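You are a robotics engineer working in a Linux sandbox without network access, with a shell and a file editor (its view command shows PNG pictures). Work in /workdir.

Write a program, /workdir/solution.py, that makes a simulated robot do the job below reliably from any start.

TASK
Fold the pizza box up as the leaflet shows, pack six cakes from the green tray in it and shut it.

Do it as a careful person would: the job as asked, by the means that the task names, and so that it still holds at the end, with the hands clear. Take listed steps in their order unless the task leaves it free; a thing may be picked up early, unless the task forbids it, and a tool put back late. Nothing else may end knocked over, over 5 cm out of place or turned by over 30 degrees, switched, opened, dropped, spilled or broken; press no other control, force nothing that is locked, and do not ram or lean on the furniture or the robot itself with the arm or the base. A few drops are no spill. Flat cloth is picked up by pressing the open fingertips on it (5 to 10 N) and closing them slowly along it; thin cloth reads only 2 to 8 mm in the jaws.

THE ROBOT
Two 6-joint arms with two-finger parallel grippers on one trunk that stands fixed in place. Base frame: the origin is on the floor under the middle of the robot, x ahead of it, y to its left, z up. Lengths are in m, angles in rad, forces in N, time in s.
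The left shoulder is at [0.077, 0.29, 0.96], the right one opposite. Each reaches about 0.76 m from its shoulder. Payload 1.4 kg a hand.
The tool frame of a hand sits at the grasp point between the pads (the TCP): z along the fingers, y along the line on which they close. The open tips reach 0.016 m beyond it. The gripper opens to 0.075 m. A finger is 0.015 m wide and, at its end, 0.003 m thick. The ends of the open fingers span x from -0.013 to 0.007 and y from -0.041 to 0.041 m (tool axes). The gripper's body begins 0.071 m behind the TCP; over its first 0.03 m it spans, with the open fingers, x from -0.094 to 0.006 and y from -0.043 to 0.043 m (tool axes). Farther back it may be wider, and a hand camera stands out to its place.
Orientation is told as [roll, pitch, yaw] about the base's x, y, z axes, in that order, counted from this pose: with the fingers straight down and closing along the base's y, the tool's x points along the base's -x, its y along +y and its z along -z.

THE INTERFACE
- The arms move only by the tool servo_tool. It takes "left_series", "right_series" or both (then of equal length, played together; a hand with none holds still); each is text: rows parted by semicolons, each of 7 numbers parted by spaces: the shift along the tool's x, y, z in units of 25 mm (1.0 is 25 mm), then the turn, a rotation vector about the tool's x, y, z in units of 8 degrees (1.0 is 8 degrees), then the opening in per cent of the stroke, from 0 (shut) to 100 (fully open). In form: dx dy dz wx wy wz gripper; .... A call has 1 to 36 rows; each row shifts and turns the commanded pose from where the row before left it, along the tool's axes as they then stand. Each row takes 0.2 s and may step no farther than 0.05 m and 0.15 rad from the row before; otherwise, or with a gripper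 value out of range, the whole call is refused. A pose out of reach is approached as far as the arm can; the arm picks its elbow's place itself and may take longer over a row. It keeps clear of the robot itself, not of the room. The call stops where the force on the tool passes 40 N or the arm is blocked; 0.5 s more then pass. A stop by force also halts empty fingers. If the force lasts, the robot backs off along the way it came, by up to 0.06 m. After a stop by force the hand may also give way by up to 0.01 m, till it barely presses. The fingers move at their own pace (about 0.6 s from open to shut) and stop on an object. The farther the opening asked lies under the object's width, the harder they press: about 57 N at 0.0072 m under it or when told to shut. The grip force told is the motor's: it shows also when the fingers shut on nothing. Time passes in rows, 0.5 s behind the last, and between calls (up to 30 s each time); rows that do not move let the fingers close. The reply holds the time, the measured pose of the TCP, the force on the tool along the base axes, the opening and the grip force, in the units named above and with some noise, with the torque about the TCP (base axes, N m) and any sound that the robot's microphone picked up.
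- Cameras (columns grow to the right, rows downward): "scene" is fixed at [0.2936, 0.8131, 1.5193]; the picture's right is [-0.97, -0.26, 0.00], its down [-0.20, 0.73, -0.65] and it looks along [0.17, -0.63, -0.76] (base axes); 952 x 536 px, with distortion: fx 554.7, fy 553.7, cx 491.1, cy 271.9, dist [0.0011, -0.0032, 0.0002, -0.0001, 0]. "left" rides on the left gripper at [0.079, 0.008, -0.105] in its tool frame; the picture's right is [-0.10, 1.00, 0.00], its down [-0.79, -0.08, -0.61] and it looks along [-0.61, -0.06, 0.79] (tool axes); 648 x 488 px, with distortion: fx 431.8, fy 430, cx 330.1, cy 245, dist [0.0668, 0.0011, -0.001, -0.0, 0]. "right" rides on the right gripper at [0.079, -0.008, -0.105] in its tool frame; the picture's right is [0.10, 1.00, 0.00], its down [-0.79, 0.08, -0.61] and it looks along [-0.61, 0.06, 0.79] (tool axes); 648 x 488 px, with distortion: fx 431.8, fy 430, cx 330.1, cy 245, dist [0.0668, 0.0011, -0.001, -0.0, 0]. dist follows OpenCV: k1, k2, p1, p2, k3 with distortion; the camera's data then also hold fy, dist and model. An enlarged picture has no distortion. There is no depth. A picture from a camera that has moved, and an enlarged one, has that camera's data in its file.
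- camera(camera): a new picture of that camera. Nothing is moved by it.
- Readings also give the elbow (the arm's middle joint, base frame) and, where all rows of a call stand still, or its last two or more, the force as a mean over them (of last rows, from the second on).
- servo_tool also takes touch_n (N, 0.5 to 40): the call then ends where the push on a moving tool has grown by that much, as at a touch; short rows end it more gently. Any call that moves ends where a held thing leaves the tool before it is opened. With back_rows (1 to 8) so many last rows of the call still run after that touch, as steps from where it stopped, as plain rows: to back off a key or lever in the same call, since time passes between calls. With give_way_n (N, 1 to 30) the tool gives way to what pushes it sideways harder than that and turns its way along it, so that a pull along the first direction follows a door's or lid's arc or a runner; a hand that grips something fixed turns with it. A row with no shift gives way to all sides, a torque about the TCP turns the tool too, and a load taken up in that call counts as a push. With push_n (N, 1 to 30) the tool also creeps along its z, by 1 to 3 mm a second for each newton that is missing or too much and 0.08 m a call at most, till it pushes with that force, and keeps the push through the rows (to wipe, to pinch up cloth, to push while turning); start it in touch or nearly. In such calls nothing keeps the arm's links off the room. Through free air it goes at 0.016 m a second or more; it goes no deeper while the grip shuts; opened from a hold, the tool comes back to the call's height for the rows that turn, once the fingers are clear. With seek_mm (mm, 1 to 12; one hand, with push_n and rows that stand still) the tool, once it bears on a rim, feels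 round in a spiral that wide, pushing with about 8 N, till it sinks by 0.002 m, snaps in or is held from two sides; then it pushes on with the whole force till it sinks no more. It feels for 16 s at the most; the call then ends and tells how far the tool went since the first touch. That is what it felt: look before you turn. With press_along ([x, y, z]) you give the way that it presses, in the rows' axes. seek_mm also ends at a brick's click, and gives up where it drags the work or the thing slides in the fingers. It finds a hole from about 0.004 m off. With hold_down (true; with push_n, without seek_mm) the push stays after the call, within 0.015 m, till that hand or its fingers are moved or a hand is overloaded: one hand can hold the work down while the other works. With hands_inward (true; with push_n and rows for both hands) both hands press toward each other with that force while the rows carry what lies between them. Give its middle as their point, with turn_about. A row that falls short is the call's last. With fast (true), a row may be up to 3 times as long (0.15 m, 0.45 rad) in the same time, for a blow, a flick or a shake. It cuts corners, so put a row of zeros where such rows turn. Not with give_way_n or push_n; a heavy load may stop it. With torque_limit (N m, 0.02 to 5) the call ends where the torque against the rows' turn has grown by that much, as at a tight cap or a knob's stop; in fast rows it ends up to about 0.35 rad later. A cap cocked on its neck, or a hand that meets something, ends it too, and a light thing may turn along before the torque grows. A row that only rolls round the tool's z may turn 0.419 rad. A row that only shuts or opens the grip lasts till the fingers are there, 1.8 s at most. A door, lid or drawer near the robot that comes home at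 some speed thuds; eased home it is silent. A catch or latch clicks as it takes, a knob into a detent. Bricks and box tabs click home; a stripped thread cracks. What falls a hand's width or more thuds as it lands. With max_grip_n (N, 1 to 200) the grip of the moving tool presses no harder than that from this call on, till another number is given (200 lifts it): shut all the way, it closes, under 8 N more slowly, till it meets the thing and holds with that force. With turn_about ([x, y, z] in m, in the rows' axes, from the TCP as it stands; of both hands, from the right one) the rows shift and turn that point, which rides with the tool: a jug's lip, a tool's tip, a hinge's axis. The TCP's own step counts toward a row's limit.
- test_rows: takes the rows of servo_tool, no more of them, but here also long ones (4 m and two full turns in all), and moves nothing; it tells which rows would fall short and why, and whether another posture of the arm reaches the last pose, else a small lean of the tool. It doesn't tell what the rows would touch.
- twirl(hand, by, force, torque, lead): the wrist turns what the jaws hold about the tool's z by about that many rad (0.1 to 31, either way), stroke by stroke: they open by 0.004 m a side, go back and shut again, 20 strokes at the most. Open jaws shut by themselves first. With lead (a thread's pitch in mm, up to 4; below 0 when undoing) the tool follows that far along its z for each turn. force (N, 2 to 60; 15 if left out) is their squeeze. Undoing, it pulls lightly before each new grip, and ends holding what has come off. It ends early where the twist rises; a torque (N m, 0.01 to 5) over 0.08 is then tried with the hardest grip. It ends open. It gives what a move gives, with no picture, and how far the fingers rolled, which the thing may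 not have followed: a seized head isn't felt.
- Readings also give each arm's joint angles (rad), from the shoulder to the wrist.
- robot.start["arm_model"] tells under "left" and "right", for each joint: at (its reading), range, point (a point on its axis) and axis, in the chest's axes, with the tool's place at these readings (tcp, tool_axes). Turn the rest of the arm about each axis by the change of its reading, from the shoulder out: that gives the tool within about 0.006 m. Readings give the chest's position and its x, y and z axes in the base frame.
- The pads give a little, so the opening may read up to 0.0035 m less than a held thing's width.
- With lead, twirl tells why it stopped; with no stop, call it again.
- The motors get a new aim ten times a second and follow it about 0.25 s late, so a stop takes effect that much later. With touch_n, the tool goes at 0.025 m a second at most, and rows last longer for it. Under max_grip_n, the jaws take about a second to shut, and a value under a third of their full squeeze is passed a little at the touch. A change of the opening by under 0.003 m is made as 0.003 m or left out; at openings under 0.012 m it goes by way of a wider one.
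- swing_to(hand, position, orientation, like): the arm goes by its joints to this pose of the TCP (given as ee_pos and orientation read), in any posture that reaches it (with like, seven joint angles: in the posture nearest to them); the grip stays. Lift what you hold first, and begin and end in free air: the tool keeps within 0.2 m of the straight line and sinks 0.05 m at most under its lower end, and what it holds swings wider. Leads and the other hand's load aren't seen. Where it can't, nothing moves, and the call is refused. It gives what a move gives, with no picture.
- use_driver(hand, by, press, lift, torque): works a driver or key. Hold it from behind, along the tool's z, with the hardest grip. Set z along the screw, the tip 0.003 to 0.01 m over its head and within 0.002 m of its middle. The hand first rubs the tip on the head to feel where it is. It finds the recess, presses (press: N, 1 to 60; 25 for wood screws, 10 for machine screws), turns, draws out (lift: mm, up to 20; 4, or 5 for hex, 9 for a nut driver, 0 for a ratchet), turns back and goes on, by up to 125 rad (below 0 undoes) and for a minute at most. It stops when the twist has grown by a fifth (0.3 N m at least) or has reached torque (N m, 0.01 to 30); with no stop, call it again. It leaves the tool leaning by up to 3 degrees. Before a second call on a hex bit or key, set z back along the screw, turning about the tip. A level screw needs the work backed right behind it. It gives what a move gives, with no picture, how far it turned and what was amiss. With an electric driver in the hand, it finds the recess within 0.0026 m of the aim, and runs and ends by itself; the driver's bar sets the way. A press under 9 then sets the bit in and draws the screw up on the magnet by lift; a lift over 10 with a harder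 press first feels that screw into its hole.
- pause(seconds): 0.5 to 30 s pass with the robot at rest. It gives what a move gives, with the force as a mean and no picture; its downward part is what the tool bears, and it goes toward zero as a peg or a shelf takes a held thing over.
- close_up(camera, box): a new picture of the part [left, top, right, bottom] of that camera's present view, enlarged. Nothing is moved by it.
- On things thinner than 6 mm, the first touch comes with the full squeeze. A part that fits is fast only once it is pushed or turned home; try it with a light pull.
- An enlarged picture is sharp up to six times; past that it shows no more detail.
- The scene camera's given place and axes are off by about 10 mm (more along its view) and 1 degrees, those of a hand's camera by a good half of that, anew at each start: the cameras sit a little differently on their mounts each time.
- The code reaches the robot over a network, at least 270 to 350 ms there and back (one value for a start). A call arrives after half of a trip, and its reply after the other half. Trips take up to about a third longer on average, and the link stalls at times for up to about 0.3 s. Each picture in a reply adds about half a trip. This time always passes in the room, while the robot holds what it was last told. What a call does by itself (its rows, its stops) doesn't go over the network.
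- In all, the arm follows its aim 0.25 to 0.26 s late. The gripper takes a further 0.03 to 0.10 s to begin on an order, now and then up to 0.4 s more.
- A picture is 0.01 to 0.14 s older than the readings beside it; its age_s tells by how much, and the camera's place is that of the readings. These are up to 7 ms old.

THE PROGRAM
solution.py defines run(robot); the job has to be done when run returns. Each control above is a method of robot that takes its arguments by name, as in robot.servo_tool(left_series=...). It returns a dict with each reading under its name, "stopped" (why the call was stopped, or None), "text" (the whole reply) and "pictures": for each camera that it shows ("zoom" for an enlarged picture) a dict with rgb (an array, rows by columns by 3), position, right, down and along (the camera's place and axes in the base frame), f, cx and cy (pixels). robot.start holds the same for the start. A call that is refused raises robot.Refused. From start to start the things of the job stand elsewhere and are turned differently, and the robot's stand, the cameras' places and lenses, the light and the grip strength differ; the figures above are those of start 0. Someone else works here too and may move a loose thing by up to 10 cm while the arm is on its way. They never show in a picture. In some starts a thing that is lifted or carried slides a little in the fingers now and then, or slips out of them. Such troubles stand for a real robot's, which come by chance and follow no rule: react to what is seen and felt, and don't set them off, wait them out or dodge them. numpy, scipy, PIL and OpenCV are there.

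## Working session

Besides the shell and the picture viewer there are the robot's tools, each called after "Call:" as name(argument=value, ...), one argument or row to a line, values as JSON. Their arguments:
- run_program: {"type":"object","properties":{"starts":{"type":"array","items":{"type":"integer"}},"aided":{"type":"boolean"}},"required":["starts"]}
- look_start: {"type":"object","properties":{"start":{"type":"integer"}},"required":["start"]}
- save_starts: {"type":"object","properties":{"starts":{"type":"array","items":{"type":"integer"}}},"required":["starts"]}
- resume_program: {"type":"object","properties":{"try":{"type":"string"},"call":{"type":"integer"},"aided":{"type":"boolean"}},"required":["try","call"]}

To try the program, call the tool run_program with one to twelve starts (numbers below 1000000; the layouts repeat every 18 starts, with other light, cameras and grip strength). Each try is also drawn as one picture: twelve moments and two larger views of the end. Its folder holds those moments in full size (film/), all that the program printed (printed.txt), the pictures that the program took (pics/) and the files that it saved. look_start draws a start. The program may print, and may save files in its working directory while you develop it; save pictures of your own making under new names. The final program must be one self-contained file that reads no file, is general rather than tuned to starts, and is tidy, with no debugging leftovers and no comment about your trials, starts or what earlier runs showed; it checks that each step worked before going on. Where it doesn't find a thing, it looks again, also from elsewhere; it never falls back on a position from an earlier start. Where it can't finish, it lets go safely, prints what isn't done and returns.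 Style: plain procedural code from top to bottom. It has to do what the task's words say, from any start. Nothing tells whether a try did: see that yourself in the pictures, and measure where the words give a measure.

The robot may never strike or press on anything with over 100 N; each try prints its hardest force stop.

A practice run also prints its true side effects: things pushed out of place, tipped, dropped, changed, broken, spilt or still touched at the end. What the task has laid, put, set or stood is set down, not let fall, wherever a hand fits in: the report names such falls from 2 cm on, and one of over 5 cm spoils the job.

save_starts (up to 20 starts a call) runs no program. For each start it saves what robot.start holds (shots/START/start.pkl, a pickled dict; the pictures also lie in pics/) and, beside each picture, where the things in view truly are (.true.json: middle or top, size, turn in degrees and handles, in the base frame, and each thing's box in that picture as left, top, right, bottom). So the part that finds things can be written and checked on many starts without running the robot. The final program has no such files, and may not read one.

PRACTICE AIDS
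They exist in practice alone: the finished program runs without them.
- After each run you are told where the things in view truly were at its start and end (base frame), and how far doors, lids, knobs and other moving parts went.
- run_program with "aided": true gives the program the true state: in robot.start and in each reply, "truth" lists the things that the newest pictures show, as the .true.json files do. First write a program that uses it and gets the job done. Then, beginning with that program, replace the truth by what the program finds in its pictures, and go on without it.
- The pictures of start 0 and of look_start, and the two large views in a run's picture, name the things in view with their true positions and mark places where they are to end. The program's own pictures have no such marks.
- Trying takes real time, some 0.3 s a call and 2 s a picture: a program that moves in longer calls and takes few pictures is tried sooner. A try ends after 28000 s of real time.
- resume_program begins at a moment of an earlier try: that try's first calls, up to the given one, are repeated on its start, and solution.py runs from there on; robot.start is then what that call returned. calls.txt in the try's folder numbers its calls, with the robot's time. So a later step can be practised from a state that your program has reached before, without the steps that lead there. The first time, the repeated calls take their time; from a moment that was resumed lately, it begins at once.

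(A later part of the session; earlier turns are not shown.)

Call:
run_program(
  starts=[129,130,132,133,134,136,137,139,140,141,142,143],
  aided=false,
)

```text
start 129: the program ran to its end; ended at 1747 s after 596 calls; force stops 0; side effects: none; picture: runs/091_start129/film.png
truly, at the start (base frame, m): pizza box middle [0.435, 0.186, 0.741], turned 6.0 degrees; cake middle [0.452, -0.251, 0.758], turned -1.0 degrees; pizza box inside top [0.435, 0.188, 0.743], turned 6.0 degrees; cake middle [0.454, -0.173, 0.758], turned -1.0 degrees; cake middle [0.376, -0.093, 0.758], turned -1.0 degrees; cake middle [0.374, -0.171, 0.758], turned -1.0 degrees; cake middle [0.372, -0.249, 0.758], turned -1.0 degrees; cake middle [0.456, -0.095, 0.758], turned -1.0 degrees; green tray middle [0.414, -0.172, 0.747], turned -1.0 degrees; pizza box left front ear middle [0.32, 0.066, 0.741], turned to -0.0 degrees (shut 90.0, open 0.0); pizza box left side middle [0.308, 0.173, 0.741], turned to 0.0 degrees (shut 90.0, open 0.0); pizza box left back ear middle [0.297, 0.279, 0.741], turned to 0.0 degrees (shut 90.0, open 0.0); pizza box front wall middle [0.446, 0.08, 0.741], turned to -0.0 degrees (shut 90.0, open 0.0); pizza box wall top middle [0.449, 0.051, 0.741], turned to -0.0 degrees (shut 90.0, open 0.0); pizza box inner wall middle [0.452, 0.023, 0.741], turned to -0.0 degrees (shut 90.0, open 0.0); pizza box back wall middle [0.424, 0.293, 0.741], turned to -0.0 degrees (shut 90.0, open 0.0)
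truly, at the end (base frame, m): green tray middle [0.414, -0.172, 0.747], turned -1.0 degrees; pizza box back wall middle [0.404, 0.194, 0.767], turned to 87.6 degrees (shut 90.0, open 0.0)
truly, parts that move: pizza box left front ear turns from 90 (shut) to 0 (open) degrees: -0 at the start, -74.7 to 139.4 on the way, 89.6 at the end; pizza box left side turns from 90 (shut) to 0 (open) degrees: 0 at the start, -0.1 to 159.7 on the way, 89.4 at the end; pizza box left back ear turns from 90 (shut) to 0 (open) degrees: 0 at the start, -42.4 to 155.1 on the way, 89.5 at the end; pizza box front wall turns from 90 (shut) to 0 (open) degrees: -0 at the start, -4.8 to 90.6 on the way, 89.4 at the end; pizza box wall top turns from 90 (shut) to 0 (open) degrees: -0 at the start, -0 to 97.6 on the way, 85.9 at the end; pizza box inner wall turns from 90 (shut) to 0 (open) degrees: -0 at the start, -0 to 108.9 on the way, 93.3 at the end; pizza box back wall turns from 90 (shut) to 0 (open) degrees: -0 at the start, -1.8 to 90.5 on the way, 87.6 at the end; pizza box right side turns from 90 (shut) to 0 (open) degrees: 0 at the start, 0 to 148.3 on the way, 89.4 at the end
The box is folded, packed and shut.

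start 130: the program ran to its end; ended at 1787 s after 616 calls; force stops 0; side effects: none; picture: runs/091_start130/film.png
truly, at the start (base frame, m): pizza box middle [0.489, 0.273, 0.741], turned -5.0 degrees; cake middle [0.54, -0.038, 0.758], turned -58.0 degrees; pizza box inside top [0.489, 0.274, 0.743], turned -5.0 degrees; cake middle [0.449, -0.188, 0.758], turned -58.0 degrees; cake middle [0.582, -0.107, 0.758], turned -58.0 degrees; cake middle [0.473, -0.079, 0.758], turned -58.0 degrees; cake middle [0.515, -0.147, 0.758], turned -58.0 degrees; cake middle [0.407, -0.12, 0.758], turned -58.0 degrees; pizza box left front ear middle [0.352, 0.177, 0.741], turned to -0.0 degrees (shut 90.0, open 0.0); pizza box inner wall middle [0.474, 0.109, 0.741], turned to -0.0 degrees (shut 90.0, open 0.0); pizza box wall top middle [0.476, 0.137, 0.741], turned to -0.0 degrees (shut 90.0, open 0.0); pizza box front wall middle [0.479, 0.166, 0.741], turned to -0.0 degrees (shut 90.0, open 0.0); pizza box left side middle [0.362, 0.284, 0.741], turned to 0.0 degrees (shut 90.0, open 0.0); pizza box left back ear middle [0.372, 0.391, 0.741], turned to 0.0 degrees (shut 90.0, open 0.0); green tray middle [0.494, -0.113, 0.747], turned -58.0 degrees; pizza box right front ear middle [0.605, 0.154, 0.741], turned to -0.0 degrees (shut 90.0, open 0.0)
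truly, at the end (base frame, m): pizza box back wall middle [0.409, 0.202, 0.767], turned to 87.5 degrees (shut 90.0, open 0.0); green tray middle [0.494, -0.113, 0.747], turned -58.0 degrees
truly, parts that move: pizza box left front ear turns from 90 (shut) to 0 (open) degrees: -0 at the start, -76.1 to 138.8 on the way, 89.6 at the end; pizza box inner wall turns from 90 (shut) to 0 (open) degrees: -0 at the start, -0 to 109.7 on the way, 97.5 at the end; pizza box wall top turns from 90 (shut) to 0 (open) degrees: -0 at the start, -0.5 to 97.7 on the way, 81.7 at the end; pizza box front wall turns from 90 (shut) to 0 (open) degrees: -0 at the start, -6 to 90.6 on the way, 89.5 at the end; pizza box left side turns from 90 (shut) to 0 (open) degrees: 0 at the start, -0.1 to 160.1 on the way, 90.8 at the end; pizza box left back ear turns from 90 (shut) to 0 (open) degrees: 0 at the start, -76.1 to 156.2 on the way, 89.5 at the end; pizza box right front ear turns from 90 (shut) to 0 (open) degrees: -0 at the start, -41.4 to 138.5 on the way, 89.6 at the end; pizza box back wall turns from 90 (shut) to 0 (open) degrees: -0 at the start, -1.8 to 90.5 on the way, 87.5 at the end
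The box is folded, packed and shut.

start 132: the program ran to its end; ended at 1769 s after 594 calls; force stops 0; side effects: none; picture: runs/091_start132/film.png
truly, at the start (base frame, m): pizza box middle [0.46, 0.164, 0.741], turned 18.0 degrees; cake middle [0.414, -0.158, 0.758], turned 97.0 degrees; pizza box inside top [0.46, 0.165, 0.743], turned 18.0 degrees; cake middle [0.337, -0.168, 0.758], turned 97.0 degrees; cake middle [0.347, -0.248, 0.758], turned 97.0 degrees; cake middle [0.492, -0.149, 0.758], turned 97.0 degrees; cake middle [0.425, -0.238, 0.758], turned 97.0 degrees; cake middle [0.502, -0.228, 0.758], turned 97.0 degrees; green tray middle [0.42, -0.198, 0.747], turned 97.0 degrees; pizza box left front ear middle [0.372, 0.023, 0.741], turned to -0.0 degrees (shut 90.0, open 0.0); pizza box left side middle [0.339, 0.125, 0.741], turned to 0.0 degrees (shut 90.0, open 0.0); pizza box left back ear middle [0.307, 0.227, 0.741], turned to 0.0 degrees (shut 90.0, open 0.0); pizza box front wall middle [0.493, 0.062, 0.741], turned to -0.0 degrees (shut 90.0, open 0.0); pizza box wall top middle [0.501, 0.034, 0.741], turned to -0.0 degrees (shut 90.0, open 0.0); pizza box inner wall middle [0.51, 0.007, 0.741], turned to -0.0 degrees (shut 90.0, open 0.0); pizza box back wall middle [0.428, 0.266, 0.741], turned to -0.0 degrees (shut 90.0, open 0.0)
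truly, at the end (base frame, m): green tray middle [0.42, -0.198, 0.747], turned 97.0 degrees; pizza box back wall middle [0.397, 0.204, 0.767], turned to 87.7 degrees (shut 90.0, open 0.0)
truly, parts that move: pizza box left front ear turns from 90 (shut) to 0 (open) degrees: -0 at the start, -74.4 to 140.2 on the way, 89.6 at the end; pizza box left side turns from 90 (shut) to 0 (open) degrees: 0 at the start, 0 to 159.6 on the way, 90.2 at the end; pizza box left back ear turns from 90 (shut) to 0 (open) degrees: 0 at the start, -47.1 to 155.7 on the way, 89.5 at the end; pizza box front wall turns from 90 (shut) to 0 (open) degrees: -0 at the start, -9.9 to 90.5 on the way, 89.4 at the end; pizza box wall top turns from 90 (shut) to 0 (open) degrees: -0 at the start, -0.4 to 98 on the way, 86.5 at the end; pizza box inner wall turns from 90 (shut) to 0 (open) degrees: -0 at the start, -0 to 109.5 on the way, 92.7 at the end; pizza box back wall turns from 90 (shut) to 0 (open) degrees: -0 at the start, -2.7 to 90.5 on the way, 87.7 at the end; pizza box right side turns from 90 (shut) to 0 (open) degrees: 0 at the start, 0 to 158.4 on the way, 89.6 at the end
The box is folded, packed and shut.

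start 133: the program ran to its end; ended at 112 s after 52 calls; force stops 0; side effects: none; picture: runs/091_start133/film.png
truly, at the start (base frame, m): pizza box middle [0.417, 0.197, 0.741], turned -2.0 degrees; cake middle [0.347, -0.119, 0.758], turned -135.0 degrees; pizza box inside top [0.417, 0.198, 0.743], turned -2.0 degrees; cake middle [0.402, -0.174, 0.758], turned -135.0 degrees; cake middle [0.514, -0.172, 0.758], turned -135.0 degrees; cake middle [0.403, -0.062, 0.758], turned -135.0 degrees; cake middle [0.458, -0.117, 0.758], turned -135.0 degrees; cake middle [0.458, -0.229, 0.758], turned -135.0 degrees; pizza box left front ear middle [0.287, 0.093, 0.741], turned to -0.0 degrees (shut 90.0, open 0.0); green tray middle [0.43, -0.146, 0.747], turned -135.0 degrees; pizza box wall top middle [0.413, 0.061, 0.741], turned to -0.0 degrees (shut 90.0, open 0.0); pizza box inner wall middle [0.412, 0.032, 0.741], turned to -0.0 degrees (shut 90.0, open 0.0); pizza box left side middle [0.29, 0.2, 0.741], turned to 0.0 degrees (shut 90.0, open 0.0); pizza box front wall middle [0.414, 0.089, 0.741], turned to -0.0 degrees (shut 90.0, open 0.0); pizza box left back ear middle [0.293, 0.307, 0.741], turned to 0.0 degrees (shut 90.0, open 0.0); pizza box right front ear middle [0.541, 0.086, 0.741], turned to -0.0 degrees (shut 90.0, open 0.0)
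truly, at the end (base frame, m): pizza box middle [0.417, 0.197, 0.741], turned -2.0 degrees; cake middle [0.347, -0.119, 0.758], turned -135.0 degrees; pizza box inside top [0.417, 0.198, 0.743], turned -2.0 degrees; cake middle [0.402, -0.174, 0.758], turned -135.0 degrees; cake middle [0.514, -0.172, 0.758], turned -135.0 degrees; cake middle [0.403, -0.062, 0.758], turned -135.0 degrees; cake middle [0.458, -0.117, 0.758], turned -135.0 degrees; cake middle [0.458, -0.229, 0.758], turned -135.0 degrees; pizza box left lid wing middle [0.306, 0.412, 0.741], turned to 0.0 degrees (shut 90.0, open 0.0); pizza box lid flap middle [0.425, 0.503, 0.741], turned to 0.0 degrees (shut 90.0, open 0.0); pizza box left back ear middle [0.293, 0.307, 0.741], turned to 0.0 degrees (shut 90.0, open 0.0); pizza box lid middle [0.423, 0.406, 0.741], turned to 0.0 degrees (shut 90.0, open 0.0); pizza box back wall middle [0.42, 0.304, 0.741], turned to -0.0 degrees (shut 90.0, open 0.0); green tray middle [0.43, -0.146, 0.747], turned -135.0 degrees; pizza box left side middle [0.29, 0.2, 0.741], turned to 0.0 degrees (shut 90.0, open 0.0); pizza box right lid wing middle [0.539, 0.406, 0.741], turned to 0.0 degrees (shut 90.0, open 0.0)
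truly, parts that move: pizza box left front ear turns from 90 (shut) to 0 (open) degrees: -0 at the start, -0 to -0 on the way, -0 at the end; pizza box wall top turns from 90 (shut) to 0 (open) degrees: -0 at the start, -0 to -0 on the way, -0 at the end; pizza box inner wall turns from 90 (shut) to 0 (open) degrees: -0 at the start, -0 to -0 on the way, -0 at the end; pizza box left side turns from 90 (shut) to 0 (open) degrees: 0 at the start, 0 to 0 on the way, 0 at the end; pizza box front wall turns from 90 (shut) to 0 (open) degrees: -0 at the start, -0 to -0 on the way, -0 at the end; pizza box left back ear turns from 90 (shut) to 0 (open) degrees: 0 at the start, 0 to 0 on the way, 0 at the end; pizza box right front ear turns from 90 (shut) to 0 (open) degrees: -0 at the start, -0 to -0 on the way, -0 at the end; pizza box back wall turns from 90 (shut) to 0 (open) degrees: -0 at the start, -0 to -0 on the way, -0 at the end
Stopped: six cakes were not found. Not done: find the box and the cakes; fold up the sides; fold in the front ears; fold up the front wall and roll it over; fold in the back ears; fold up the back wall and the lid; fold in the wings and the lid flap; pack six cakes; shut the lid

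start 134: the program ran to its end; ended at 2182 s after 732 calls; force stops 0; side effects: none; picture: runs/091_start134/film.png
truly, at the start (base frame, m): pizza box middle [0.434, 0.252, 0.741], turned 27.0 degrees; cake middle [0.398, -0.003, 0.758], turned 121.0 degrees; pizza box inside top [0.434, 0.253, 0.743], turned 27.0 degrees; cake middle [0.264, -0.083, 0.758], turned 121.0 degrees; cake middle [0.372, -0.112, 0.758], turned 121.0 degrees; cake middle [0.439, -0.072, 0.758], turned 121.0 degrees; cake middle [0.331, -0.043, 0.758], turned 121.0 degrees; cake middle [0.305, -0.152, 0.758], turned 121.0 degrees; green tray middle [0.351, -0.077, 0.747], turned 121.0 degrees; pizza box left side middle [0.321, 0.195, 0.741], turned to 0.0 degrees (shut 90.0, open 0.0); pizza box left front ear middle [0.369, 0.099, 0.741], turned to -0.0 degrees (shut 90.0, open 0.0); pizza box left back ear middle [0.273, 0.291, 0.741], turned to 0.0 degrees (shut 90.0, open 0.0); pizza box front wall middle [0.482, 0.156, 0.741], turned to -0.0 degrees (shut 90.0, open 0.0); pizza box wall top middle [0.495, 0.13, 0.741], turned to -0.0 degrees (shut 90.0, open 0.0); pizza box back wall middle [0.386, 0.348, 0.741], turned to -0.0 degrees (shut 90.0, open 0.0); pizza box inner wall middle [0.508, 0.105, 0.741], turned to -0.0 degrees (shut 90.0, open 0.0)
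truly, at the end (base frame, m): pizza box left back ear middle [0.338, 0.261, 0.767], turned to 89.5 degrees (shut 90.0, open 0.0); pizza box back wall middle [0.411, 0.257, 0.767], turned to 87.6 degrees (shut 90.0, open 0.0); pizza box left lid wing middle [0.306, 0.19, 0.771], turned to 90.8 degrees (shut 90.0, open 0.0); green tray middle [0.308, -0.093, 0.747], turned 136.0 degrees; pizza box left side middle [0.301, 0.186, 0.767], turned to 90.4 degrees (shut 90.0, open 0.0); pizza box lid middle [0.402, 0.182, 0.791], turned to 93.4 degrees (shut 90.0, open 0.0)
truly, parts that move: pizza box left side turns from 90 (shut) to 0 (open) degrees: 0 at the start, 0 to 159 on the way, 90.4 at the end; pizza box left front ear turns from 90 (shut) to 0 (open) degrees: -0 at the start, -67.5 to 139 on the way, 89.6 at the end; pizza box left back ear turns from 90 (shut) to 0 (open) degrees: 0 at the start, -72.4 to 153.9 on the way, 89.5 at the end; pizza box front wall turns from 90 (shut) to 0 (open) degrees: -0 at the start, -3.7 to 90.5 on the way, 89.5 at the end; pizza box wall top turns from 90 (shut) to 0 (open) degrees: -0 at the start, -0.4 to 98.5 on the way, 84.3 at the end; pizza box back wall turns from 90 (shut) to 0 (open) degrees: -0 at the start, -1.7 to 90.5 on the way, 87.6 at the end; pizza box inner wall turns from 90 (shut) to 0 (open) degrees: -0 at the start, -0.1 to 110.2 on the way, 94.9 at the end; pizza box right side turns from 90 (shut) to 0 (open) degrees: 0 at the start, -0.1 to 159.4 on the way, 89.4 at the end
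A step has failed: the cake is not where it was.
A step has failed: the cake is not where it was.
A step has failed: the finger has slid up off the back wall.
The box is folded, packed and shut.

start 136: the program ran to its end; ended at 1908 s after 634 calls; force stops 0; side effects: none; picture: runs/091_start136/film.png
truly, at the start (base frame, m): pizza box middle [0.46, 0.209, 0.741], turned -19.0 degrees; cake middle [0.502, -0.197, 0.758], turned -101.0 degrees; pizza box inside top [0.46, 0.21, 0.743], turned -19.0 degrees; cake middle [0.349, -0.167, 0.758], turned -101.0 degrees; cake middle [0.41, -0.261, 0.758], turned -101.0 degrees; cake middle [0.487, -0.275, 0.758], turned -101.0 degrees; cake middle [0.425, -0.182, 0.758], turned -101.0 degrees; cake middle [0.334, -0.246, 0.758], turned -101.0 degrees; green tray middle [0.418, -0.221, 0.747], turned -101.0 degrees; pizza box left front ear middle [0.305, 0.148, 0.741], turned to -0.0 degrees (shut 90.0, open 0.0); pizza box inner wall middle [0.407, 0.053, 0.741], turned to -0.0 degrees (shut 90.0, open 0.0); pizza box wall top middle [0.416, 0.08, 0.741], turned to -0.0 degrees (shut 90.0, open 0.0); pizza box front wall middle [0.425, 0.107, 0.741], turned to -0.0 degrees (shut 90.0, open 0.0); pizza box left side middle [0.34, 0.25, 0.741], turned to 0.0 degrees (shut 90.0, open 0.0); pizza box right front ear middle [0.545, 0.066, 0.741], turned to -0.0 degrees (shut 90.0, open 0.0); pizza box left back ear middle [0.374, 0.351, 0.741], turned to 0.0 degrees (shut 90.0, open 0.0)
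truly, at the end (base frame, m): green tray middle [0.418, -0.221, 0.747], turned -101.0 degrees; pizza box left back ear middle [0.332, 0.187, 0.767], turned to 89.5 degrees (shut 90.0, open 0.0); pizza box back wall middle [0.403, 0.2, 0.767], turned to 87.6 degrees (shut 90.0, open 0.0)
truly, parts that move: pizza box left front ear turns from 90 (shut) to 0 (open) degrees: -0 at the start, -75.8 to 139.2 on the way, 89.6 at the end; pizza box inner wall turns from 90 (shut) to 0 (open) degrees: -0 at the start, -0 to 108.5 on the way, 98.7 at the end; pizza box wall top turns from 90 (shut) to 0 (open) degrees: -0 at the start, -0.3 to 98.2 on the way, 80.4 at the end; pizza box front wall turns from 90 (shut) to 0 (open) degrees: -0 at the start, -5.2 to 90.6 on the way, 89.5 at the end; pizza box left side turns from 90 (shut) to 0 (open) degrees: 0 at the start, 0 to 160 on the way, 90.2 at the end; pizza box right front ear turns from 90 (shut) to 0 (open) degrees: -0 at the start, -49.5 to 135.4 on the way, 89.6 at the end; pizza box left back ear turns from 90 (shut) to 0 (open) degrees: 0 at the start, -43.2 to 155.7 on the way, 89.5 at the end; pizza box back wall turns from 90 (shut) to 0 (open) degrees: -0 at the start, -2 to 90.5 on the way, 87.6 at the end
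The box is folded, packed and shut.

start 137: the program ran to its end; ended at 2021 s after 684 calls; force stops 1, the hardest at 40 N; side effects: rice cake1 broken; picture: runs/091_start137/film.png
truly, at the start (base frame, m): pizza box middle [0.358, 0.257, 0.741], turned -18.0 degrees; cake middle [0.365, -0.071, 0.758], turned -70.0 degrees; pizza box inside top [0.359, 0.259, 0.743], turned -18.0 degrees; cake middle [0.318, -0.173, 0.758], turned -70.0 degrees; cake middle [0.291, -0.098, 0.758], turned -70.0 degrees; cake middle [0.438, -0.045, 0.758], turned -70.0 degrees; cake middle [0.465, -0.12, 0.758], turned -70.0 degrees; cake middle [0.392, -0.146, 0.758], turned -70.0 degrees; pizza box wall top middle [0.315, 0.128, 0.741], turned to -0.0 degrees (shut 90.0, open 0.0); pizza box inner wall middle [0.306, 0.101, 0.741], turned to -0.0 degrees (shut 90.0, open 0.0); pizza box front wall middle [0.324, 0.156, 0.741], turned to -0.0 degrees (shut 90.0, open 0.0); green tray middle [0.378, -0.109, 0.747], turned -70.0 degrees; pizza box right front ear middle [0.445, 0.115, 0.741], turned to -0.0 degrees (shut 90.0, open 0.0); pizza box left front ear middle [0.204, 0.196, 0.741], turned to -0.0 degrees (shut 90.0, open 0.0); pizza box right side middle [0.479, 0.217, 0.741], turned to 0.0 degrees (shut 90.0, open 0.0); pizza box left side middle [0.238, 0.298, 0.741], turned to 0.0 degrees (shut 90.0, open 0.0)
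truly, at the end (base frame, m): green tray middle [0.378, -0.109, 0.747], turned -70.0 degrees; pizza box back wall middle [0.407, 0.216, 0.767], turned to 87.6 degrees (shut 90.0, open 0.0); pizza box left lid wing middle [0.325, 0.124, 0.771], turned to 92.2 degrees (shut 90.0, open 0.0)
truly, parts that move: pizza box wall top turns from 90 (shut) to 0 (open) degrees: -0 at the start, -0.3 to 98 on the way, 82.5 at the end; pizza box inner wall turns from 90 (shut) to 0 (open) degrees: -0 at the start, -0.1 to 109.3 on the way, 96.6 at the end; pizza box front wall turns from 90 (shut) to 0 (open) degrees: -0 at the start, -6.9 to 90.6 on the way, 89.5 at the end; pizza box right front ear turns from 90 (shut) to 0 (open) degrees: -0 at the start, -68.1 to 136.2 on the way, 89.6 at the end; pizza box left front ear turns from 90 (shut) to 0 (open) degrees: -0 at the start, -73.4 to 139.4 on the way, 89.6 at the end; pizza box right side turns from 90 (shut) to 0 (open) degrees: 0 at the start, 0 to 157.8 on the way, 89.5 at the end; pizza box left side turns from 90 (shut) to 0 (open) degrees: 0 at the start, -0.1 to 159.3 on the way, 89.7 at the end; pizza box left back ear turns from 90 (shut) to 0 (open) degrees: 0 at the start, -41.5 to 156.1 on the way, 89.5 at the end
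A step has failed: stopped in row 2 (left hand): the force on the tool passed its limit at 40 N (the readings are from after the stop); the commanded pose is now the measured one.
A step has failed: the cake has slipped out.
The box is folded, packed and shut.

start 139: the program ran to its end; ended at 1785 s after 612 calls; force stops 0; side effects: none; picture: runs/091_start139/film.png
truly, at the start (base frame, m): pizza box middle [0.354, 0.139, 0.741], turned -16.0 degrees; cake middle [0.416, -0.194, 0.758], turned 158.0 degrees; pizza box inside top [0.355, 0.141, 0.743], turned -16.0 degrees; cake middle [0.313, -0.237, 0.758], turned 158.0 degrees; cake middle [0.358, -0.339, 0.758], turned 158.0 degrees; cake middle [0.387, -0.267, 0.758], turned 158.0 degrees; cake middle [0.284, -0.31, 0.758], turned 158.0 degrees; cake middle [0.341, -0.165, 0.758], turned 158.0 degrees; pizza box wall top middle [0.316, 0.009, 0.741], turned to -0.0 degrees (shut 90.0, open 0.0); pizza box front wall middle [0.324, 0.036, 0.741], turned to -0.0 degrees (shut 90.0, open 0.0); pizza box inner wall middle [0.308, -0.019, 0.741], turned to -0.0 degrees (shut 90.0, open 0.0); pizza box left front ear middle [0.202, 0.072, 0.741], turned to -0.0 degrees (shut 90.0, open 0.0); pizza box left side middle [0.232, 0.175, 0.741], turned to 0.0 degrees (shut 90.0, open 0.0); pizza box right front ear middle [0.446, 0.001, 0.741], turned to -0.0 degrees (shut 90.0, open 0.0); green tray middle [0.35, -0.252, 0.747], turned 158.0 degrees; pizza box right side middle [0.476, 0.104, 0.741], turned to 0.0 degrees (shut 90.0, open 0.0)
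truly, at the end (base frame, m): green tray middle [0.35, -0.252, 0.747], turned 158.0 degrees; pizza box back wall middle [0.408, 0.206, 0.767], turned to 87.6 degrees (shut 90.0, open 0.0)
truly, parts that move: pizza box wall top turns from 90 (shut) to 0 (open) degrees: -0 at the start, -0.2 to 97.6 on the way, 86.2 at the end; pizza box front wall turns from 90 (shut) to 0 (open) degrees: -0 at the start, -5 to 90.6 on the way, 89.4 at the end; pizza box inner wall turns from 90 (shut) to 0 (open) degrees: -0 at the start, -0 to 110.1 on the way, 93 at the end; pizza box left front ear turns from 90 (shut) to 0 (open) degrees: -0 at the start, -75.4 to 139.4 on the way, 89.6 at the end; pizza box left side turns from 90 (shut) to 0 (open) degrees: 0 at the start, 0 to 159.9 on the way, 90.1 at the end; pizza box right front ear turns from 90 (shut) to 0 (open) degrees: -0 at the start, -47.7 to 138.9 on the way, 89.6 at the end; pizza box right side turns from 90 (shut) to 0 (open) degrees: 0 at the start, 0 to 151.6 on the way, 89.6 at the end; pizza box back wall turns from 90 (shut) to 0 (open) degrees: -0 at the start, -1.7 to 90.5 on the way, 87.6 at the end
A step has failed: the cake has been moved.
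A step has failed: the cake is not where it was.
The box is folded, packed and shut.

start 140: the program ran to its end; ended at 1966 s after 691 calls; force stops 0; side effects: none; picture: runs/091_start140/film.png
truly, at the start (base frame, m): pizza box middle [0.398, 0.276, 0.741], turned -9.0 degrees; cake middle [0.426, -0.203, 0.758], turned 89.0 degrees; pizza box inside top [0.398, 0.277, 0.743], turned -9.0 degrees; cake middle [0.504, -0.205, 0.758], turned 89.0 degrees; cake middle [0.428, -0.123, 0.758], turned 89.0 degrees; cake middle [0.348, -0.201, 0.758], turned 89.0 degrees; cake middle [0.506, -0.125, 0.758], turned 89.0 degrees; pizza box front wall middle [0.381, 0.17, 0.741], turned to -0.0 degrees (shut 90.0, open 0.0); pizza box wall top middle [0.376, 0.141, 0.741], turned to -0.0 degrees (shut 90.0, open 0.0); pizza box inner wall middle [0.371, 0.113, 0.741], turned to -0.0 degrees (shut 90.0, open 0.0); pizza box left front ear middle [0.255, 0.19, 0.741], turned to -0.0 degrees (shut 90.0, open 0.0); pizza box right front ear middle [0.506, 0.149, 0.741], turned to -0.0 degrees (shut 90.0, open 0.0); pizza box left side middle [0.273, 0.296, 0.741], turned to 0.0 degrees (shut 90.0, open 0.0); pizza box right side middle [0.524, 0.255, 0.741], turned to 0.0 degrees (shut 90.0, open 0.0); pizza box back wall middle [0.416, 0.381, 0.741], turned to -0.0 degrees (shut 90.0, open 0.0); pizza box left back ear middle [0.29, 0.402, 0.741], turned to 0.0 degrees (shut 90.0, open 0.0)
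truly, at the end (base frame, m): green tray middle [0.432, -0.165, 0.747], turned 89.0 degrees; pizza box back wall middle [0.407, 0.196, 0.767], turned to 87.7 degrees (shut 90.0, open 0.0)
truly, parts that move: pizza box front wall turns from 90 (shut) to 0 (open) degrees: -0 at the start, -2.9 to 90.6 on the way, 89.5 at the end; pizza box wall top turns from 90 (shut) to 0 (open) degrees: -0 at the start, -0.2 to 98.1 on the way, 93.8 at the end; pizza box inner wall turns from 90 (shut) to 0 (open) degrees: -0 at the start, -0 to 109.5 on the way, 85.4 at the end; pizza box left front ear turns from 90 (shut) to 0 (open) degrees: -0 at the start, -75.7 to 139.1 on the way, 89.6 at the end; pizza box right front ear turns from 90 (shut) to 0 (open) degrees: -0 at the start, -37.8 to 131.1 on the way, 89.6 at the end; pizza box left side turns from 90 (shut) to 0 (open) degrees: 0 at the start, 0 to 160 on the way, 90.8 at the end; pizza box right side turns from 90 (shut) to 0 (open) degrees: 0 at the start, 0 to 149 on the way, 89.7 at the end; pizza box back wall turns from 90 (shut) to 0 (open) degrees: -0 at the start, -1.8 to 90.5 on the way, 87.7 at the end
A step has failed: the cake has been moved.
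A step has failed: the cake is not where it was.
The box is folded, packed and shut.

start 141: the program ran to its end; ended at 1948 s after 632 calls; force stops 0; side effects: rice cake0 broken; picture: runs/091_start141/film.png
truly, at the start (base frame, m): pizza box middle [0.48, 0.308, 0.741], turned 8.0 degrees; cake middle [0.551, -0.14, 0.758], turned -9.0 degrees; pizza box inside top [0.48, 0.31, 0.743], turned 8.0 degrees; cake middle [0.563, -0.063, 0.758], turned -9.0 degrees; cake middle [0.472, -0.128, 0.758], turned -9.0 degrees; cake middle [0.576, 0.014, 0.758], turned -9.0 degrees; cake middle [0.497, 0.026, 0.758], turned -9.0 degrees; cake middle [0.485, -0.051, 0.758], turned -9.0 degrees; pizza box left front ear middle [0.37, 0.183, 0.741], turned to -0.0 degrees (shut 90.0, open 0.0); pizza box left side middle [0.354, 0.289, 0.741], turned to 0.0 degrees (shut 90.0, open 0.0); pizza box wall top middle [0.5, 0.173, 0.741], turned to -0.0 degrees (shut 90.0, open 0.0); pizza box front wall middle [0.496, 0.202, 0.741], turned to -0.0 degrees (shut 90.0, open 0.0); pizza box inner wall middle [0.504, 0.145, 0.741], turned to -0.0 degrees (shut 90.0, open 0.0); pizza box left back ear middle [0.339, 0.395, 0.741], turned to 0.0 degrees (shut 90.0, open 0.0); green tray middle [0.524, -0.057, 0.747], turned -9.0 degrees; pizza box back wall middle [0.464, 0.414, 0.741], turned to -0.0 degrees (shut 90.0, open 0.0)
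truly, at the end (base frame, m): pizza box left back ear middle [0.336, 0.27, 0.766], turned to 89.5 degrees (shut 90.0, open 0.0); pizza box back wall middle [0.407, 0.281, 0.767], turned to 87.7 degrees (shut 90.0, open 0.0); pizza box left lid wing middle [0.319, 0.194, 0.769], turned to 92.0 degrees (shut 90.0, open 0.0); pizza box left side middle [0.315, 0.189, 0.767], turned to 91.3 degrees (shut 90.0, open 0.0); pizza box lid middle [0.415, 0.206, 0.789], turned to 94.8 degrees (shut 90.0, open 0.0)
truly, parts that move: pizza box left front ear turns from 90 (shut) to 0 (open) degrees: -0 at the start, -27.9 to 139.9 on the way, 89.6 at the end; pizza box left side turns from 90 (shut) to 0 (open) degrees: 0 at the start, 0 to 146.6 on the way, 91.3 at the end; pizza box wall top turns from 90 (shut) to 0 (open) degrees: -0 at the start, -0.1 to 98.5 on the way, 85.8 at the end; pizza box front wall turns from 90 (shut) to 0 (open) degrees: -0 at the start, -5.5 to 90.8 on the way, 89.5 at the end; pizza box inner wall turns from 90 (shut) to 0 (open) degrees: -0 at the start, -0 to 108 on the way, 93.4 at the end; pizza box left back ear turns from 90 (shut) to 0 (open) degrees: 0 at the start, -13.4 to 154.7 on the way, 89.5 at the end; pizza box back wall turns from 90 (shut) to 0 (open) degrees: -0 at the start, -1.8 to 90.5 on the way, 87.7 at the end; pizza box right front ear turns from 90 (shut) to 0 (open) degrees: -0 at the start, -55.2 to 134.7 on the way, 89.6 at the end
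A step has failed: the cake has been moved.
A step has failed: the cake is not where it was.
The box is folded, packed and shut.

start 142: the program ran to its end; ended at 1857 s after 634 calls; force stops 0; side effects: none; picture: runs/091_start142/film.png
truly, at the start (base frame, m): pizza box middle [0.448, 0.204, 0.741], turned 4.0 degrees; cake middle [0.502, -0.138, 0.758], turned -174.0 degrees; pizza box inside top [0.448, 0.206, 0.743], turned 4.0 degrees; cake middle [0.43, -0.224, 0.758], turned -174.0 degrees; cake middle [0.51, -0.216, 0.758], turned -174.0 degrees; cake middle [0.422, -0.147, 0.758], turned -174.0 degrees; cake middle [0.414, -0.069, 0.758], turned -174.0 degrees; cake middle [0.494, -0.061, 0.758], turned -174.0 degrees; green tray middle [0.462, -0.143, 0.747], turned -174.0 degrees; pizza box left side middle [0.322, 0.196, 0.741], turned to 0.0 degrees (shut 90.0, open 0.0); pizza box left front ear middle [0.329, 0.089, 0.741], turned to -0.0 degrees (shut 90.0, open 0.0); pizza box front wall middle [0.455, 0.097, 0.741], turned to -0.0 degrees (shut 90.0, open 0.0); pizza box left back ear middle [0.315, 0.302, 0.741], turned to 0.0 degrees (shut 90.0, open 0.0); pizza box wall top middle [0.457, 0.068, 0.741], turned to -0.0 degrees (shut 90.0, open 0.0); pizza box inner wall middle [0.459, 0.04, 0.741], turned to -0.0 degrees (shut 90.0, open 0.0); pizza box back wall middle [0.441, 0.311, 0.741], turned to -0.0 degrees (shut 90.0, open 0.0)
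truly, at the end (base frame, m): green tray middle [0.462, -0.143, 0.747], turned -174.0 degrees; pizza box back wall middle [0.381, 0.188, 0.767], turned to 87.6 degrees (shut 90.0, open 0.0)
truly, parts that move: pizza box left side turns from 90 (shut) to 0 (open) degrees: 0 at the start, -0.1 to 160 on the way, 90.2 at the end; pizza box left front ear turns from 90 (shut) to 0 (open) degrees: -0 at the start, -75.8 to 139.1 on the way, 89.6 at the end; pizza box front wall turns from 90 (shut) to 0 (open) degrees: -0 at the start, -5.3 to 90.6 on the way, 89.5 at the end; pizza box left back ear turns from 90 (shut) to 0 (open) degrees: 0 at the start, -43.2 to 155.2 on the way, 89.5 at the end; pizza box wall top turns from 90 (shut) to 0 (open) degrees: -0 at the start, -0.2 to 97.6 on the way, 80.6 at the end; pizza box inner wall turns from 90 (shut) to 0 (open) degrees: -0 at the start, -0 to 109.1 on the way, 98.5 at the end; pizza box back wall turns from 90 (shut) to 0 (open) degrees: -0 at the start, -1.8 to 90.7 on the way, 87.6 at the end; pizza box right side turns from 90 (shut) to 0 (open) degrees: 0 at the start, 0 to 153.6 on the way, 89.6 at the end
A step has failed: the finger has slid up off the back wall.
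The box is folded, packed and shut.

start 143: the program ran to its end; ended at 1911 s after 645 calls; force stops 0; side effects: none; picture: runs/091_start143/film.png
truly, at the start (base frame, m): pizza box middle [0.348, 0.176, 0.741], turned -9.0 degrees; cake middle [0.471, -0.21, 0.758], turned 103.0 degrees; pizza box inside top [0.348, 0.177, 0.743], turned -9.0 degrees; cake middle [0.453, -0.132, 0.758], turned 103.0 degrees; cake middle [0.318, -0.245, 0.758], turned 103.0 degrees; cake middle [0.394, -0.228, 0.758], turned 103.0 degrees; cake middle [0.301, -0.167, 0.758], turned 103.0 degrees; cake middle [0.377, -0.15, 0.758], turned 103.0 degrees; pizza box inner wall middle [0.323, 0.013, 0.741], turned to -0.0 degrees (shut 90.0, open 0.0); pizza box wall top middle [0.327, 0.041, 0.741], turned to -0.0 degrees (shut 90.0, open 0.0); pizza box front wall middle [0.332, 0.07, 0.741], turned to -0.0 degrees (shut 90.0, open 0.0); pizza box left front ear middle [0.206, 0.089, 0.741], turned to -0.0 degrees (shut 90.0, open 0.0); green tray middle [0.386, -0.189, 0.747], turned 103.0 degrees; pizza box left side middle [0.222, 0.195, 0.741], turned to 0.0 degrees (shut 90.0, open 0.0); pizza box right front ear middle [0.457, 0.05, 0.741], turned to -0.0 degrees (shut 90.0, open 0.0); pizza box right side middle [0.474, 0.156, 0.741], turned to 0.0 degrees (shut 90.0, open 0.0)
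truly, at the end (base frame, m): pizza box middle [0.415, 0.131, 0.741], turned 9.0 degrees; green tray middle [0.386, -0.189, 0.747], turned 103.0 degrees; pizza box back wall middle [0.402, 0.212, 0.767], turned to 87.6 degrees (shut 90.0, open 0.0)
truly, parts that move: pizza box inner wall turns from 90 (shut) to 0 (open) degrees: -0 at the start, -0 to 109.4 on the way, 95 at the end; pizza box wall top turns from 90 (shut) to 0 (open) degrees: -0 at the start, -0.5 to 98.3 on the way, 84.2 at the end; pizza box front wall turns from 90 (shut) to 0 (open) degrees: -0 at the start, -6.3 to 90.6 on the way, 89.5 at the end; pizza box left front ear turns from 90 (shut) to 0 (open) degrees: -0 at the start, -75.2 to 139.6 on the way, 89.6 at the end; pizza box left side turns from 90 (shut) to 0 (open) degrees: 0 at the start, -0.1 to 159.9 on the way, 89.7 at the end; pizza box right front ear turns from 90 (shut) to 0 (open) degrees: -0 at the start, -73.8 to 133.7 on the way, 89.6 at the end; pizza box right side turns from 90 (shut) to 0 (open) degrees: 0 at the start, 0 to 159.4 on the way, 89.4 at the end; pizza box left back ear turns from 90 (shut) to 0 (open) degrees: 0 at the start, -53.6 to 155.7 on the way, 89.5 at the end
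A step has failed: the cake has been moved.
The box is folded, packed and shut.
```

```bash
cd /workdir && cat dev/see2.py | sed -n 1,48p; cat /tmp/g3.py; ls runs/091_start133 runs/091_start133/pics | tail -32; tail -3 runs/091_start141/calls.txt | cut -c1-600
```

```text
CELL = 0.002
GRID = np.stack(np.meshgrid(np.arange(0.1, 0.9, CELL), np.arange(-0.6, 0.75, CELL), [TABLE]), -1)[:, :, 0]


def from_above(view, height):
    """A picture's colours and where it is free of the robot, drawn over a grid at this height above the table."""
    pixels = project(view, GRID + UP * height)
    return sample(view['logs'], pixels), sample(view['open'], pixels)


def ring_mean(image, inner, outer):
    radius = np.hypot(*np.mgrid[-outer:outer + 1, -outer:outer + 1])
    ring = np.float32((radius >= inner) & (radius <= outer))
    return cv2.filter2D(image, -1, ring / ring.sum())


def cakes_in(view):
    """Where cakes stand: each has an orange bar in the middle of a pale disc. In glare the bar fades, but the disc stands out the more."""
    logs, free = from_above(view, 0.031)
    orange = logs[..., 0] - logs[..., 2]
    pale = ring_mean(orange, 6.5, 9)
    spread = np.sqrt(np.maximum(ring_mean(orange ** 2, 6.5, 9) - pale ** 2, 0))
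    disc = np.clip(ring_mean(logs[..., 2], 6.5, 9) - ring_mean(logs[..., 2], 13, 15), 0, 0.8)
    score = (ring_mean(orange, 0, 2) - pale - 2 * spread + 0.27 * disc) * (ring_mean(free, 0, 7) > 0.95) * (S['clear'] > 0.015) * (GRID[..., 1] > -0.48)
    cakes = []
    for i, j in np.argwhere((score > 0.34) & (score == cv2.dilate(score, np.ones((15, 15))))):
        patch = np.s_[max(i - 7, 0):i + 8, max(j - 7, 0):j + 8]
        bar = orange[patch] > (orange[i, j] + pale[i, j]) / 2
        cakes.append(GRID[patch][bar].mean(0) + UP * 0.0035)
    return cakes


def table_map(view):
    """The table from above: its colours against those of the flat blank, where the blank is, and where the picture shows it."""
    logs, free = from_above(view, 0.0)
    logs, free = cv2.blur(logs, (3, 3)), free > 0.5
    local = ((GRID - box_frame()[0]) @ box_frame()[1]).reshape(-1, 3)
    card = np.any([inside(outline, local) for outline in OUTLINES], 0).reshape(free.shape)
    return logs - np.median(logs[card & free], 0), card, free


def find_leaflet(view):
    """Maps how far each place on the table is from the white leaflet behind the blank."""
    logs, card, free = table_map(view)
    red, green, blue = np.moveaxis(logs, 2, 0)
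    white = (blue - red > 0.15) & (blue > -0.1) & (green - red < 0.3) & free & ~card & (GRID[..., 0] > X['box'][0] + 0.1) & (GRID[..., 1] > -0.33)
import glob,sys,pickle,re
for d in sorted(glob.glob('/workdir/runs/089_*')):
    L=pickle.load(open(d+'/log.pkl','rb'))['LOG']
    on=False; s=''; last=None; out=[]
    for r,a,b in L:
        if 'stage' in r:
            if s: out.append(s)
            s=''; on='cakes' in r['stage']; continue
        if on and 'sent' in r:
            for i,h in enumerate(('left','right')):
              if r['aims'][i][2]<0.045 and (s and s[0]==h[0] or not s and last and last[h+'_grip_width']>0.06 and r[h+'_grip_width']>0.02):
                m=re.search(r'row (\d+)',r['stopped'] or '')
                s+=('' if s else h[0])+' |%s+%.1f %.1f/%.1f'%('L'+m[1] if m else '',r['time']-last['time'],r[h+'_grip_width']*1000,r[h+'_grip_force'])
            last=r
    for s in out:
        v=[float(g) for g,f in re.findall(r' ([\d.]+)/([\d.]+)',s)]
        if 'L' in s or max(v)-min(v)>0.6: print(d[-3:],s)
021_left.json
021_left.png
024_right.json
024_right.png
026_right.json
026_right.png
029_right.json
029_right.png
031_right.json
031_right.png
034_right.json
034_right.png
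036_right.json
036_right.png
039_right.json
039_right.png
043_scene.json
043_scene.png
045_right.json
045_right.png
048_right.json
048_right.png
050_right.json
050_right.png
053_right.json
053_right.png
055_right.json
055_right.png
058_right.json
058_right.png
060_right.json
060_right.png
630 1937.2 s camera
631 1944.3 s servo_tool
632 1947.8 s servo_tool
```

```bash
cd /workdir && cat dev/ov.py /tmp/calls.py /tmp/pp.py; ls runs/091_start141
```

```text
"""offline helpers: pictures of a run with the logged state"""
import sys,pickle,glob,json
exec(open('/workdir/solution.py').read())
def pictures(run):
    run=sorted(glob.glob('/workdir/runs/%s*'%run))[0]; D=pickle.load(open(run+'/log.pkl','rb'))
    F=[f for f in sorted(glob.glob(run+'/pics/*.png'),key=lambda f:int(f.split('/')[-1].split('_')[0])) if not f.split('/')[-1].startswith('000')]
    F=F[-len(D['PICS']):]; out=[]
    for f,(name,r,St,Xs) in zip(F,D['PICS']):
        c={k:np.array(v) if isinstance(v,list) else v for k,v in json.load(open(f.replace('.png','.json'))).items()}; c['rgb']=cv2.imread(f)[:,:,::-1].copy()
        out.append((name,dict(r,pictures={name:c}),St,Xs,f))
    return out
def overlay(view,label='',W=500,fit=True):
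    im=np.ascontiguousarray(view['rgb'][:,:,::-1]).copy(); im=np.clip(im*np.clip(130/np.median(im),0.8,2.5),0,255).astype(np.uint8); im[view['open']==0]=im[view['open']==0]*0.75
    _,_,px,n,fl=visible_rim(view)
    s=contrast(colour_steps(view,px,n,np.arange(-2,2.1,1)),fl).max(1)*4 if len(px) else []
    for p,k in zip(px,s):
        if abs(p).max()<3000: cv2.circle(im,(int(p[0]*8),int(p[1]*8)),12,(0,255,0) if k>0.28 else (0,0,255),-1,cv2.LINE_AA,3)
    im=cv2.resize(im,(W,W*im.shape[0]//im.shape[1]),interpolation=cv2.INTER_AREA); cv2.putText(im,label,(5,18),0,.55,(255,255,0),2); return im
def sheet(I,cols=3):
    H=max(i.shape[0] for i in I); I=[cv2.copyMakeBorder(i,0,H-i.shape[0],0,0,0) for i in I]
    while len(I)%cols: I.append(I[0]*0)
    cv2.imwrite('/tmp/a.png',np.vstack([np.hstack(I[k:k+cols]) for k in range(0,len(I),cols)]))

def true_state(P):
    """per picture: true box pose and hinge angles (last known)"""
    A={}; b=None; out=[]
    for name,r,St,Xs,f in P:
        S['reply']=r; T=truth(); fresh={n:float(t['now']) for n,t in T.items() if n in X and 'now' in t}; A.update(fresh)
        if 'pizza box' in T: b=np.array([*T['pizza box']['centre'][:2],(np.radians(T['pizza box']['yaw'])+1.57)%np.pi-1.57])
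        out.append((b,dict(A),fresh))
    return out
import glob,sys
exec(open('/workdir/solution.py').read()); exec(open('/workdir/dev/rl.py').read())
run,t0,t1=sys.argv[1],float(sys.argv[2]),float(sys.argv[3])
L,P=load(run)
for r,a,b in L:
    if 'sent' in r and t0<=r['time']<=t1:
        X.update(r['X']); s='%d t%.1f'%(-r['call'],r['time'])
        for i,h in enumerate(HANDS):
            m=read_pose(r,h); aim=r['aims'][i]
            if len(sys.argv)>4 and h not in sys.argv[4]: continue
            s+=' | sent%s read%s d%s F%s g%.0f'%(joints(h,*r['sent'][i])[0].round(2),np.delete(np.round(r[h+'_joint angles'],2),2),np.round((true_pose(h,*m)[0]-aim[0])*1000),np.round(r[h+'_wrist_force']),r[h+'_grip_width']*1000)
        print(s, (r['stopped'] or '')[11:60])
exec(open('/workdir/dev/ov.py').read())
I=[]
for spec in sys.argv[1:]:
    run,t0,t1=spec.split(':')
    for name,r,St,Xs,f in pictures(run):
        if float(t0)<=r['time']<=float(t1):
            im=cv2.imread(f); im=np.clip(im*np.clip(130/np.median(im),0.8,2.5),0,255).astype(np.uint8); im=cv2.resize(im,(520,520*im.shape[0]//im.shape[1]),interpolation=cv2.INTER_AREA)
            cv2.putText(im,'%s %s %.0f'%(run,name,r['time']),(5,18),0,.55,(255,255,0),2); I.append(im)
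sheet(I)
calls.txt
film
film.png
pics
printed.txt
solution.py
```

```bash
cd /workdir && cat > /tmp/sh.py <<'EOF'
import cv2,sys,numpy as np,glob
I=[]
for f in sys.argv[2:]:
    im=cv2.imread(f); W=int(sys.argv[1]); im=cv2.resize(im,(W,W*488//648),interpolation=cv2.INTER_AREA); cv2.putText(im,f.split('start')[-1].replace('/pics/',' '),(5,18),0,.55,(255,255,0),2); I.append(im)
c=1600//int(sys.argv[1])
while len(I)%c: I.append(I[0]*0)
cv2.imwrite('/tmp/a.png',np.vstack([np.hstack(I[k:k+c]) for k in range(0,len(I),c)]))
EOF
python3 /tmp/sh.py 500 runs/091_start133/pics/0{43_scene,45_right,48_right,50_right,55_right,60_right}.png; cat runs/091_start133/pics/045_right.json | tr -d ' \n' | cut -c1-700; echo; ls runs/091_start141/pics | grep png | tail -52 | tr '\n' ' '; echo;  sed -n 470,600p runs/091_start141/calls.txt | awk '{printf "%s:%s:%s ", $1,$2,substr($4,1,1)}'
```

```text
{"position":[0.2251,-0.2389,1.0772],"right":[-0.4646,0.8822,-0.0768],"down":[0.5159,0.3401,0.7863],"along":[0.7197,0.3257,-0.6131],"f":431.8,"cx":330.1,"cy":245.0,"fy":430.0,"dist":[0.0668,0.0011,-0.001,-0.0,0],"model":"radial","age_s":0.022}

390_left.png 391_right.png 409_right.png 412_left.png 415_left.png 416_right.png 434_right.png 437_left.png 440_left.png 441_right.png 460_right.png 464_left.png 467_right.png 474_left.png 476_left.png 491_right.png 494_left.png 498_right.png 505_left.png 507_left.png 520_right.png 524_left.png 526_right.png 533_left.png 535_left.png 549_right.png 552_left.png 554_left.png 556_left.png 566_left.png 568_left.png 570_left.png 580_left.png 583_right.png 585_right.png 590_right.png 595_right.png 597_right.png 608_right.png 610_right.png 612_right.png 622_right.png 624_right.png 626_right.png 637_right.png 639_right.png 641_right.png 651_right.png 653_right.png 656_left.png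 687_right.png 690_left.png 
470:1524.9:c 471:1526.9:s 472:1528.8:s 473:1531.0:s 474:1536.1:s 475:1537.9:s 476:1539.8:s 477:1540.1:c 478:1544.0:s 479:1544.5:c 480:1546.4:s 481:1548.3:s 482:1550.7:s 483:1556.1:s 484:1569.1:p 485:1571.9:s 486:1573.6:s 487:1575.3:s 488:1576.8:s 489:1579.0:s 490:1580.5:s 491:1584.0:s 492:1584.4:c 493:1589.7:s 494:1592.0:s 495:1592.4:c 496:1604.8:s 497:1605.2:c 498:1607.4:s 499:1607.7:c 500:1609.6:s 501:1612.7:s 502:1614.3:s 503:1615.8:s 504:1618.3:s 505:1620.3:s 506:1622.5:s 507:1624.0:s 508:1626.5:s 509:1626.9:c 510:1631.4:s 511:1631.8:c 512:1633.8:s 513:1634.2:c 514:1636.1:s 515:1639.3:s 516:1641.0:s 517:1642.4:s 518:1645.3:s 519:1647.3:s 520:1649.6:s 521:1651.1:s 522:1653.6:s 523:1654.0:c 524:1659.9:s 525:1660.4:c 526:1662.5:s 527:1662.9:c 528:1664.8:s 529:1666.8:s 530:1669.0:s 531:1671.8:s 532:1672.2:c 533:1674.1:s 534:1676.2:s 535:1678.4:s 536:1681.6:s 537:1681.9:c 538:1684.0:s 539:1684.4:c 540:1686.3:s 541:1689.9:s 542:1691.6:s 543:1693.2:s 544:1696.2:s 545:1700.2:s 546:1703.0:s 547:1705.3:s 548:1706.8:s 549:1709.2:s 550:1709.6:c 551:1713.8:s 552:1714.2:c 553:1716.3:s 554:1716.7:c 555:1718.7:s 556:1721.8:s 557:1723.4:s 558:1724.9:s 559:1727.0:s 560:1728.9:s 561:1731.2:s 562:1732.6:s 563:1735.1:s 564:1735.5:c 565:1739.9:s 566:1740.3:c 567:1742.4:s 568:1742.8:c 569:1744.7:s 570:1748.4:s 571:1750.2:s 572:1751.7:s 573:1754.7:s 574:1756.6:s 575:1759.5:s 576:1760.9:s 577:1763.4:s 578:1763.8:c 579:1767.1:s 580:1767.4:c 581:1769.5:s 582:1769.9:c 583:1771.8:s 584:1775.0:s 585:1776.7:s 586:1778.2:s 587:1781.7:s 588:1783.6:s 589:1785.9:s 590:1787.4:s 591:1789.9:s 592:1790.2:c 593:1792.6:s 594:1793.0:c 595:1798.4:s 596:1801.7:s 597:1802.1:c 598:1813.3:s 599:1815.2:s 600:1820.4:s 
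```

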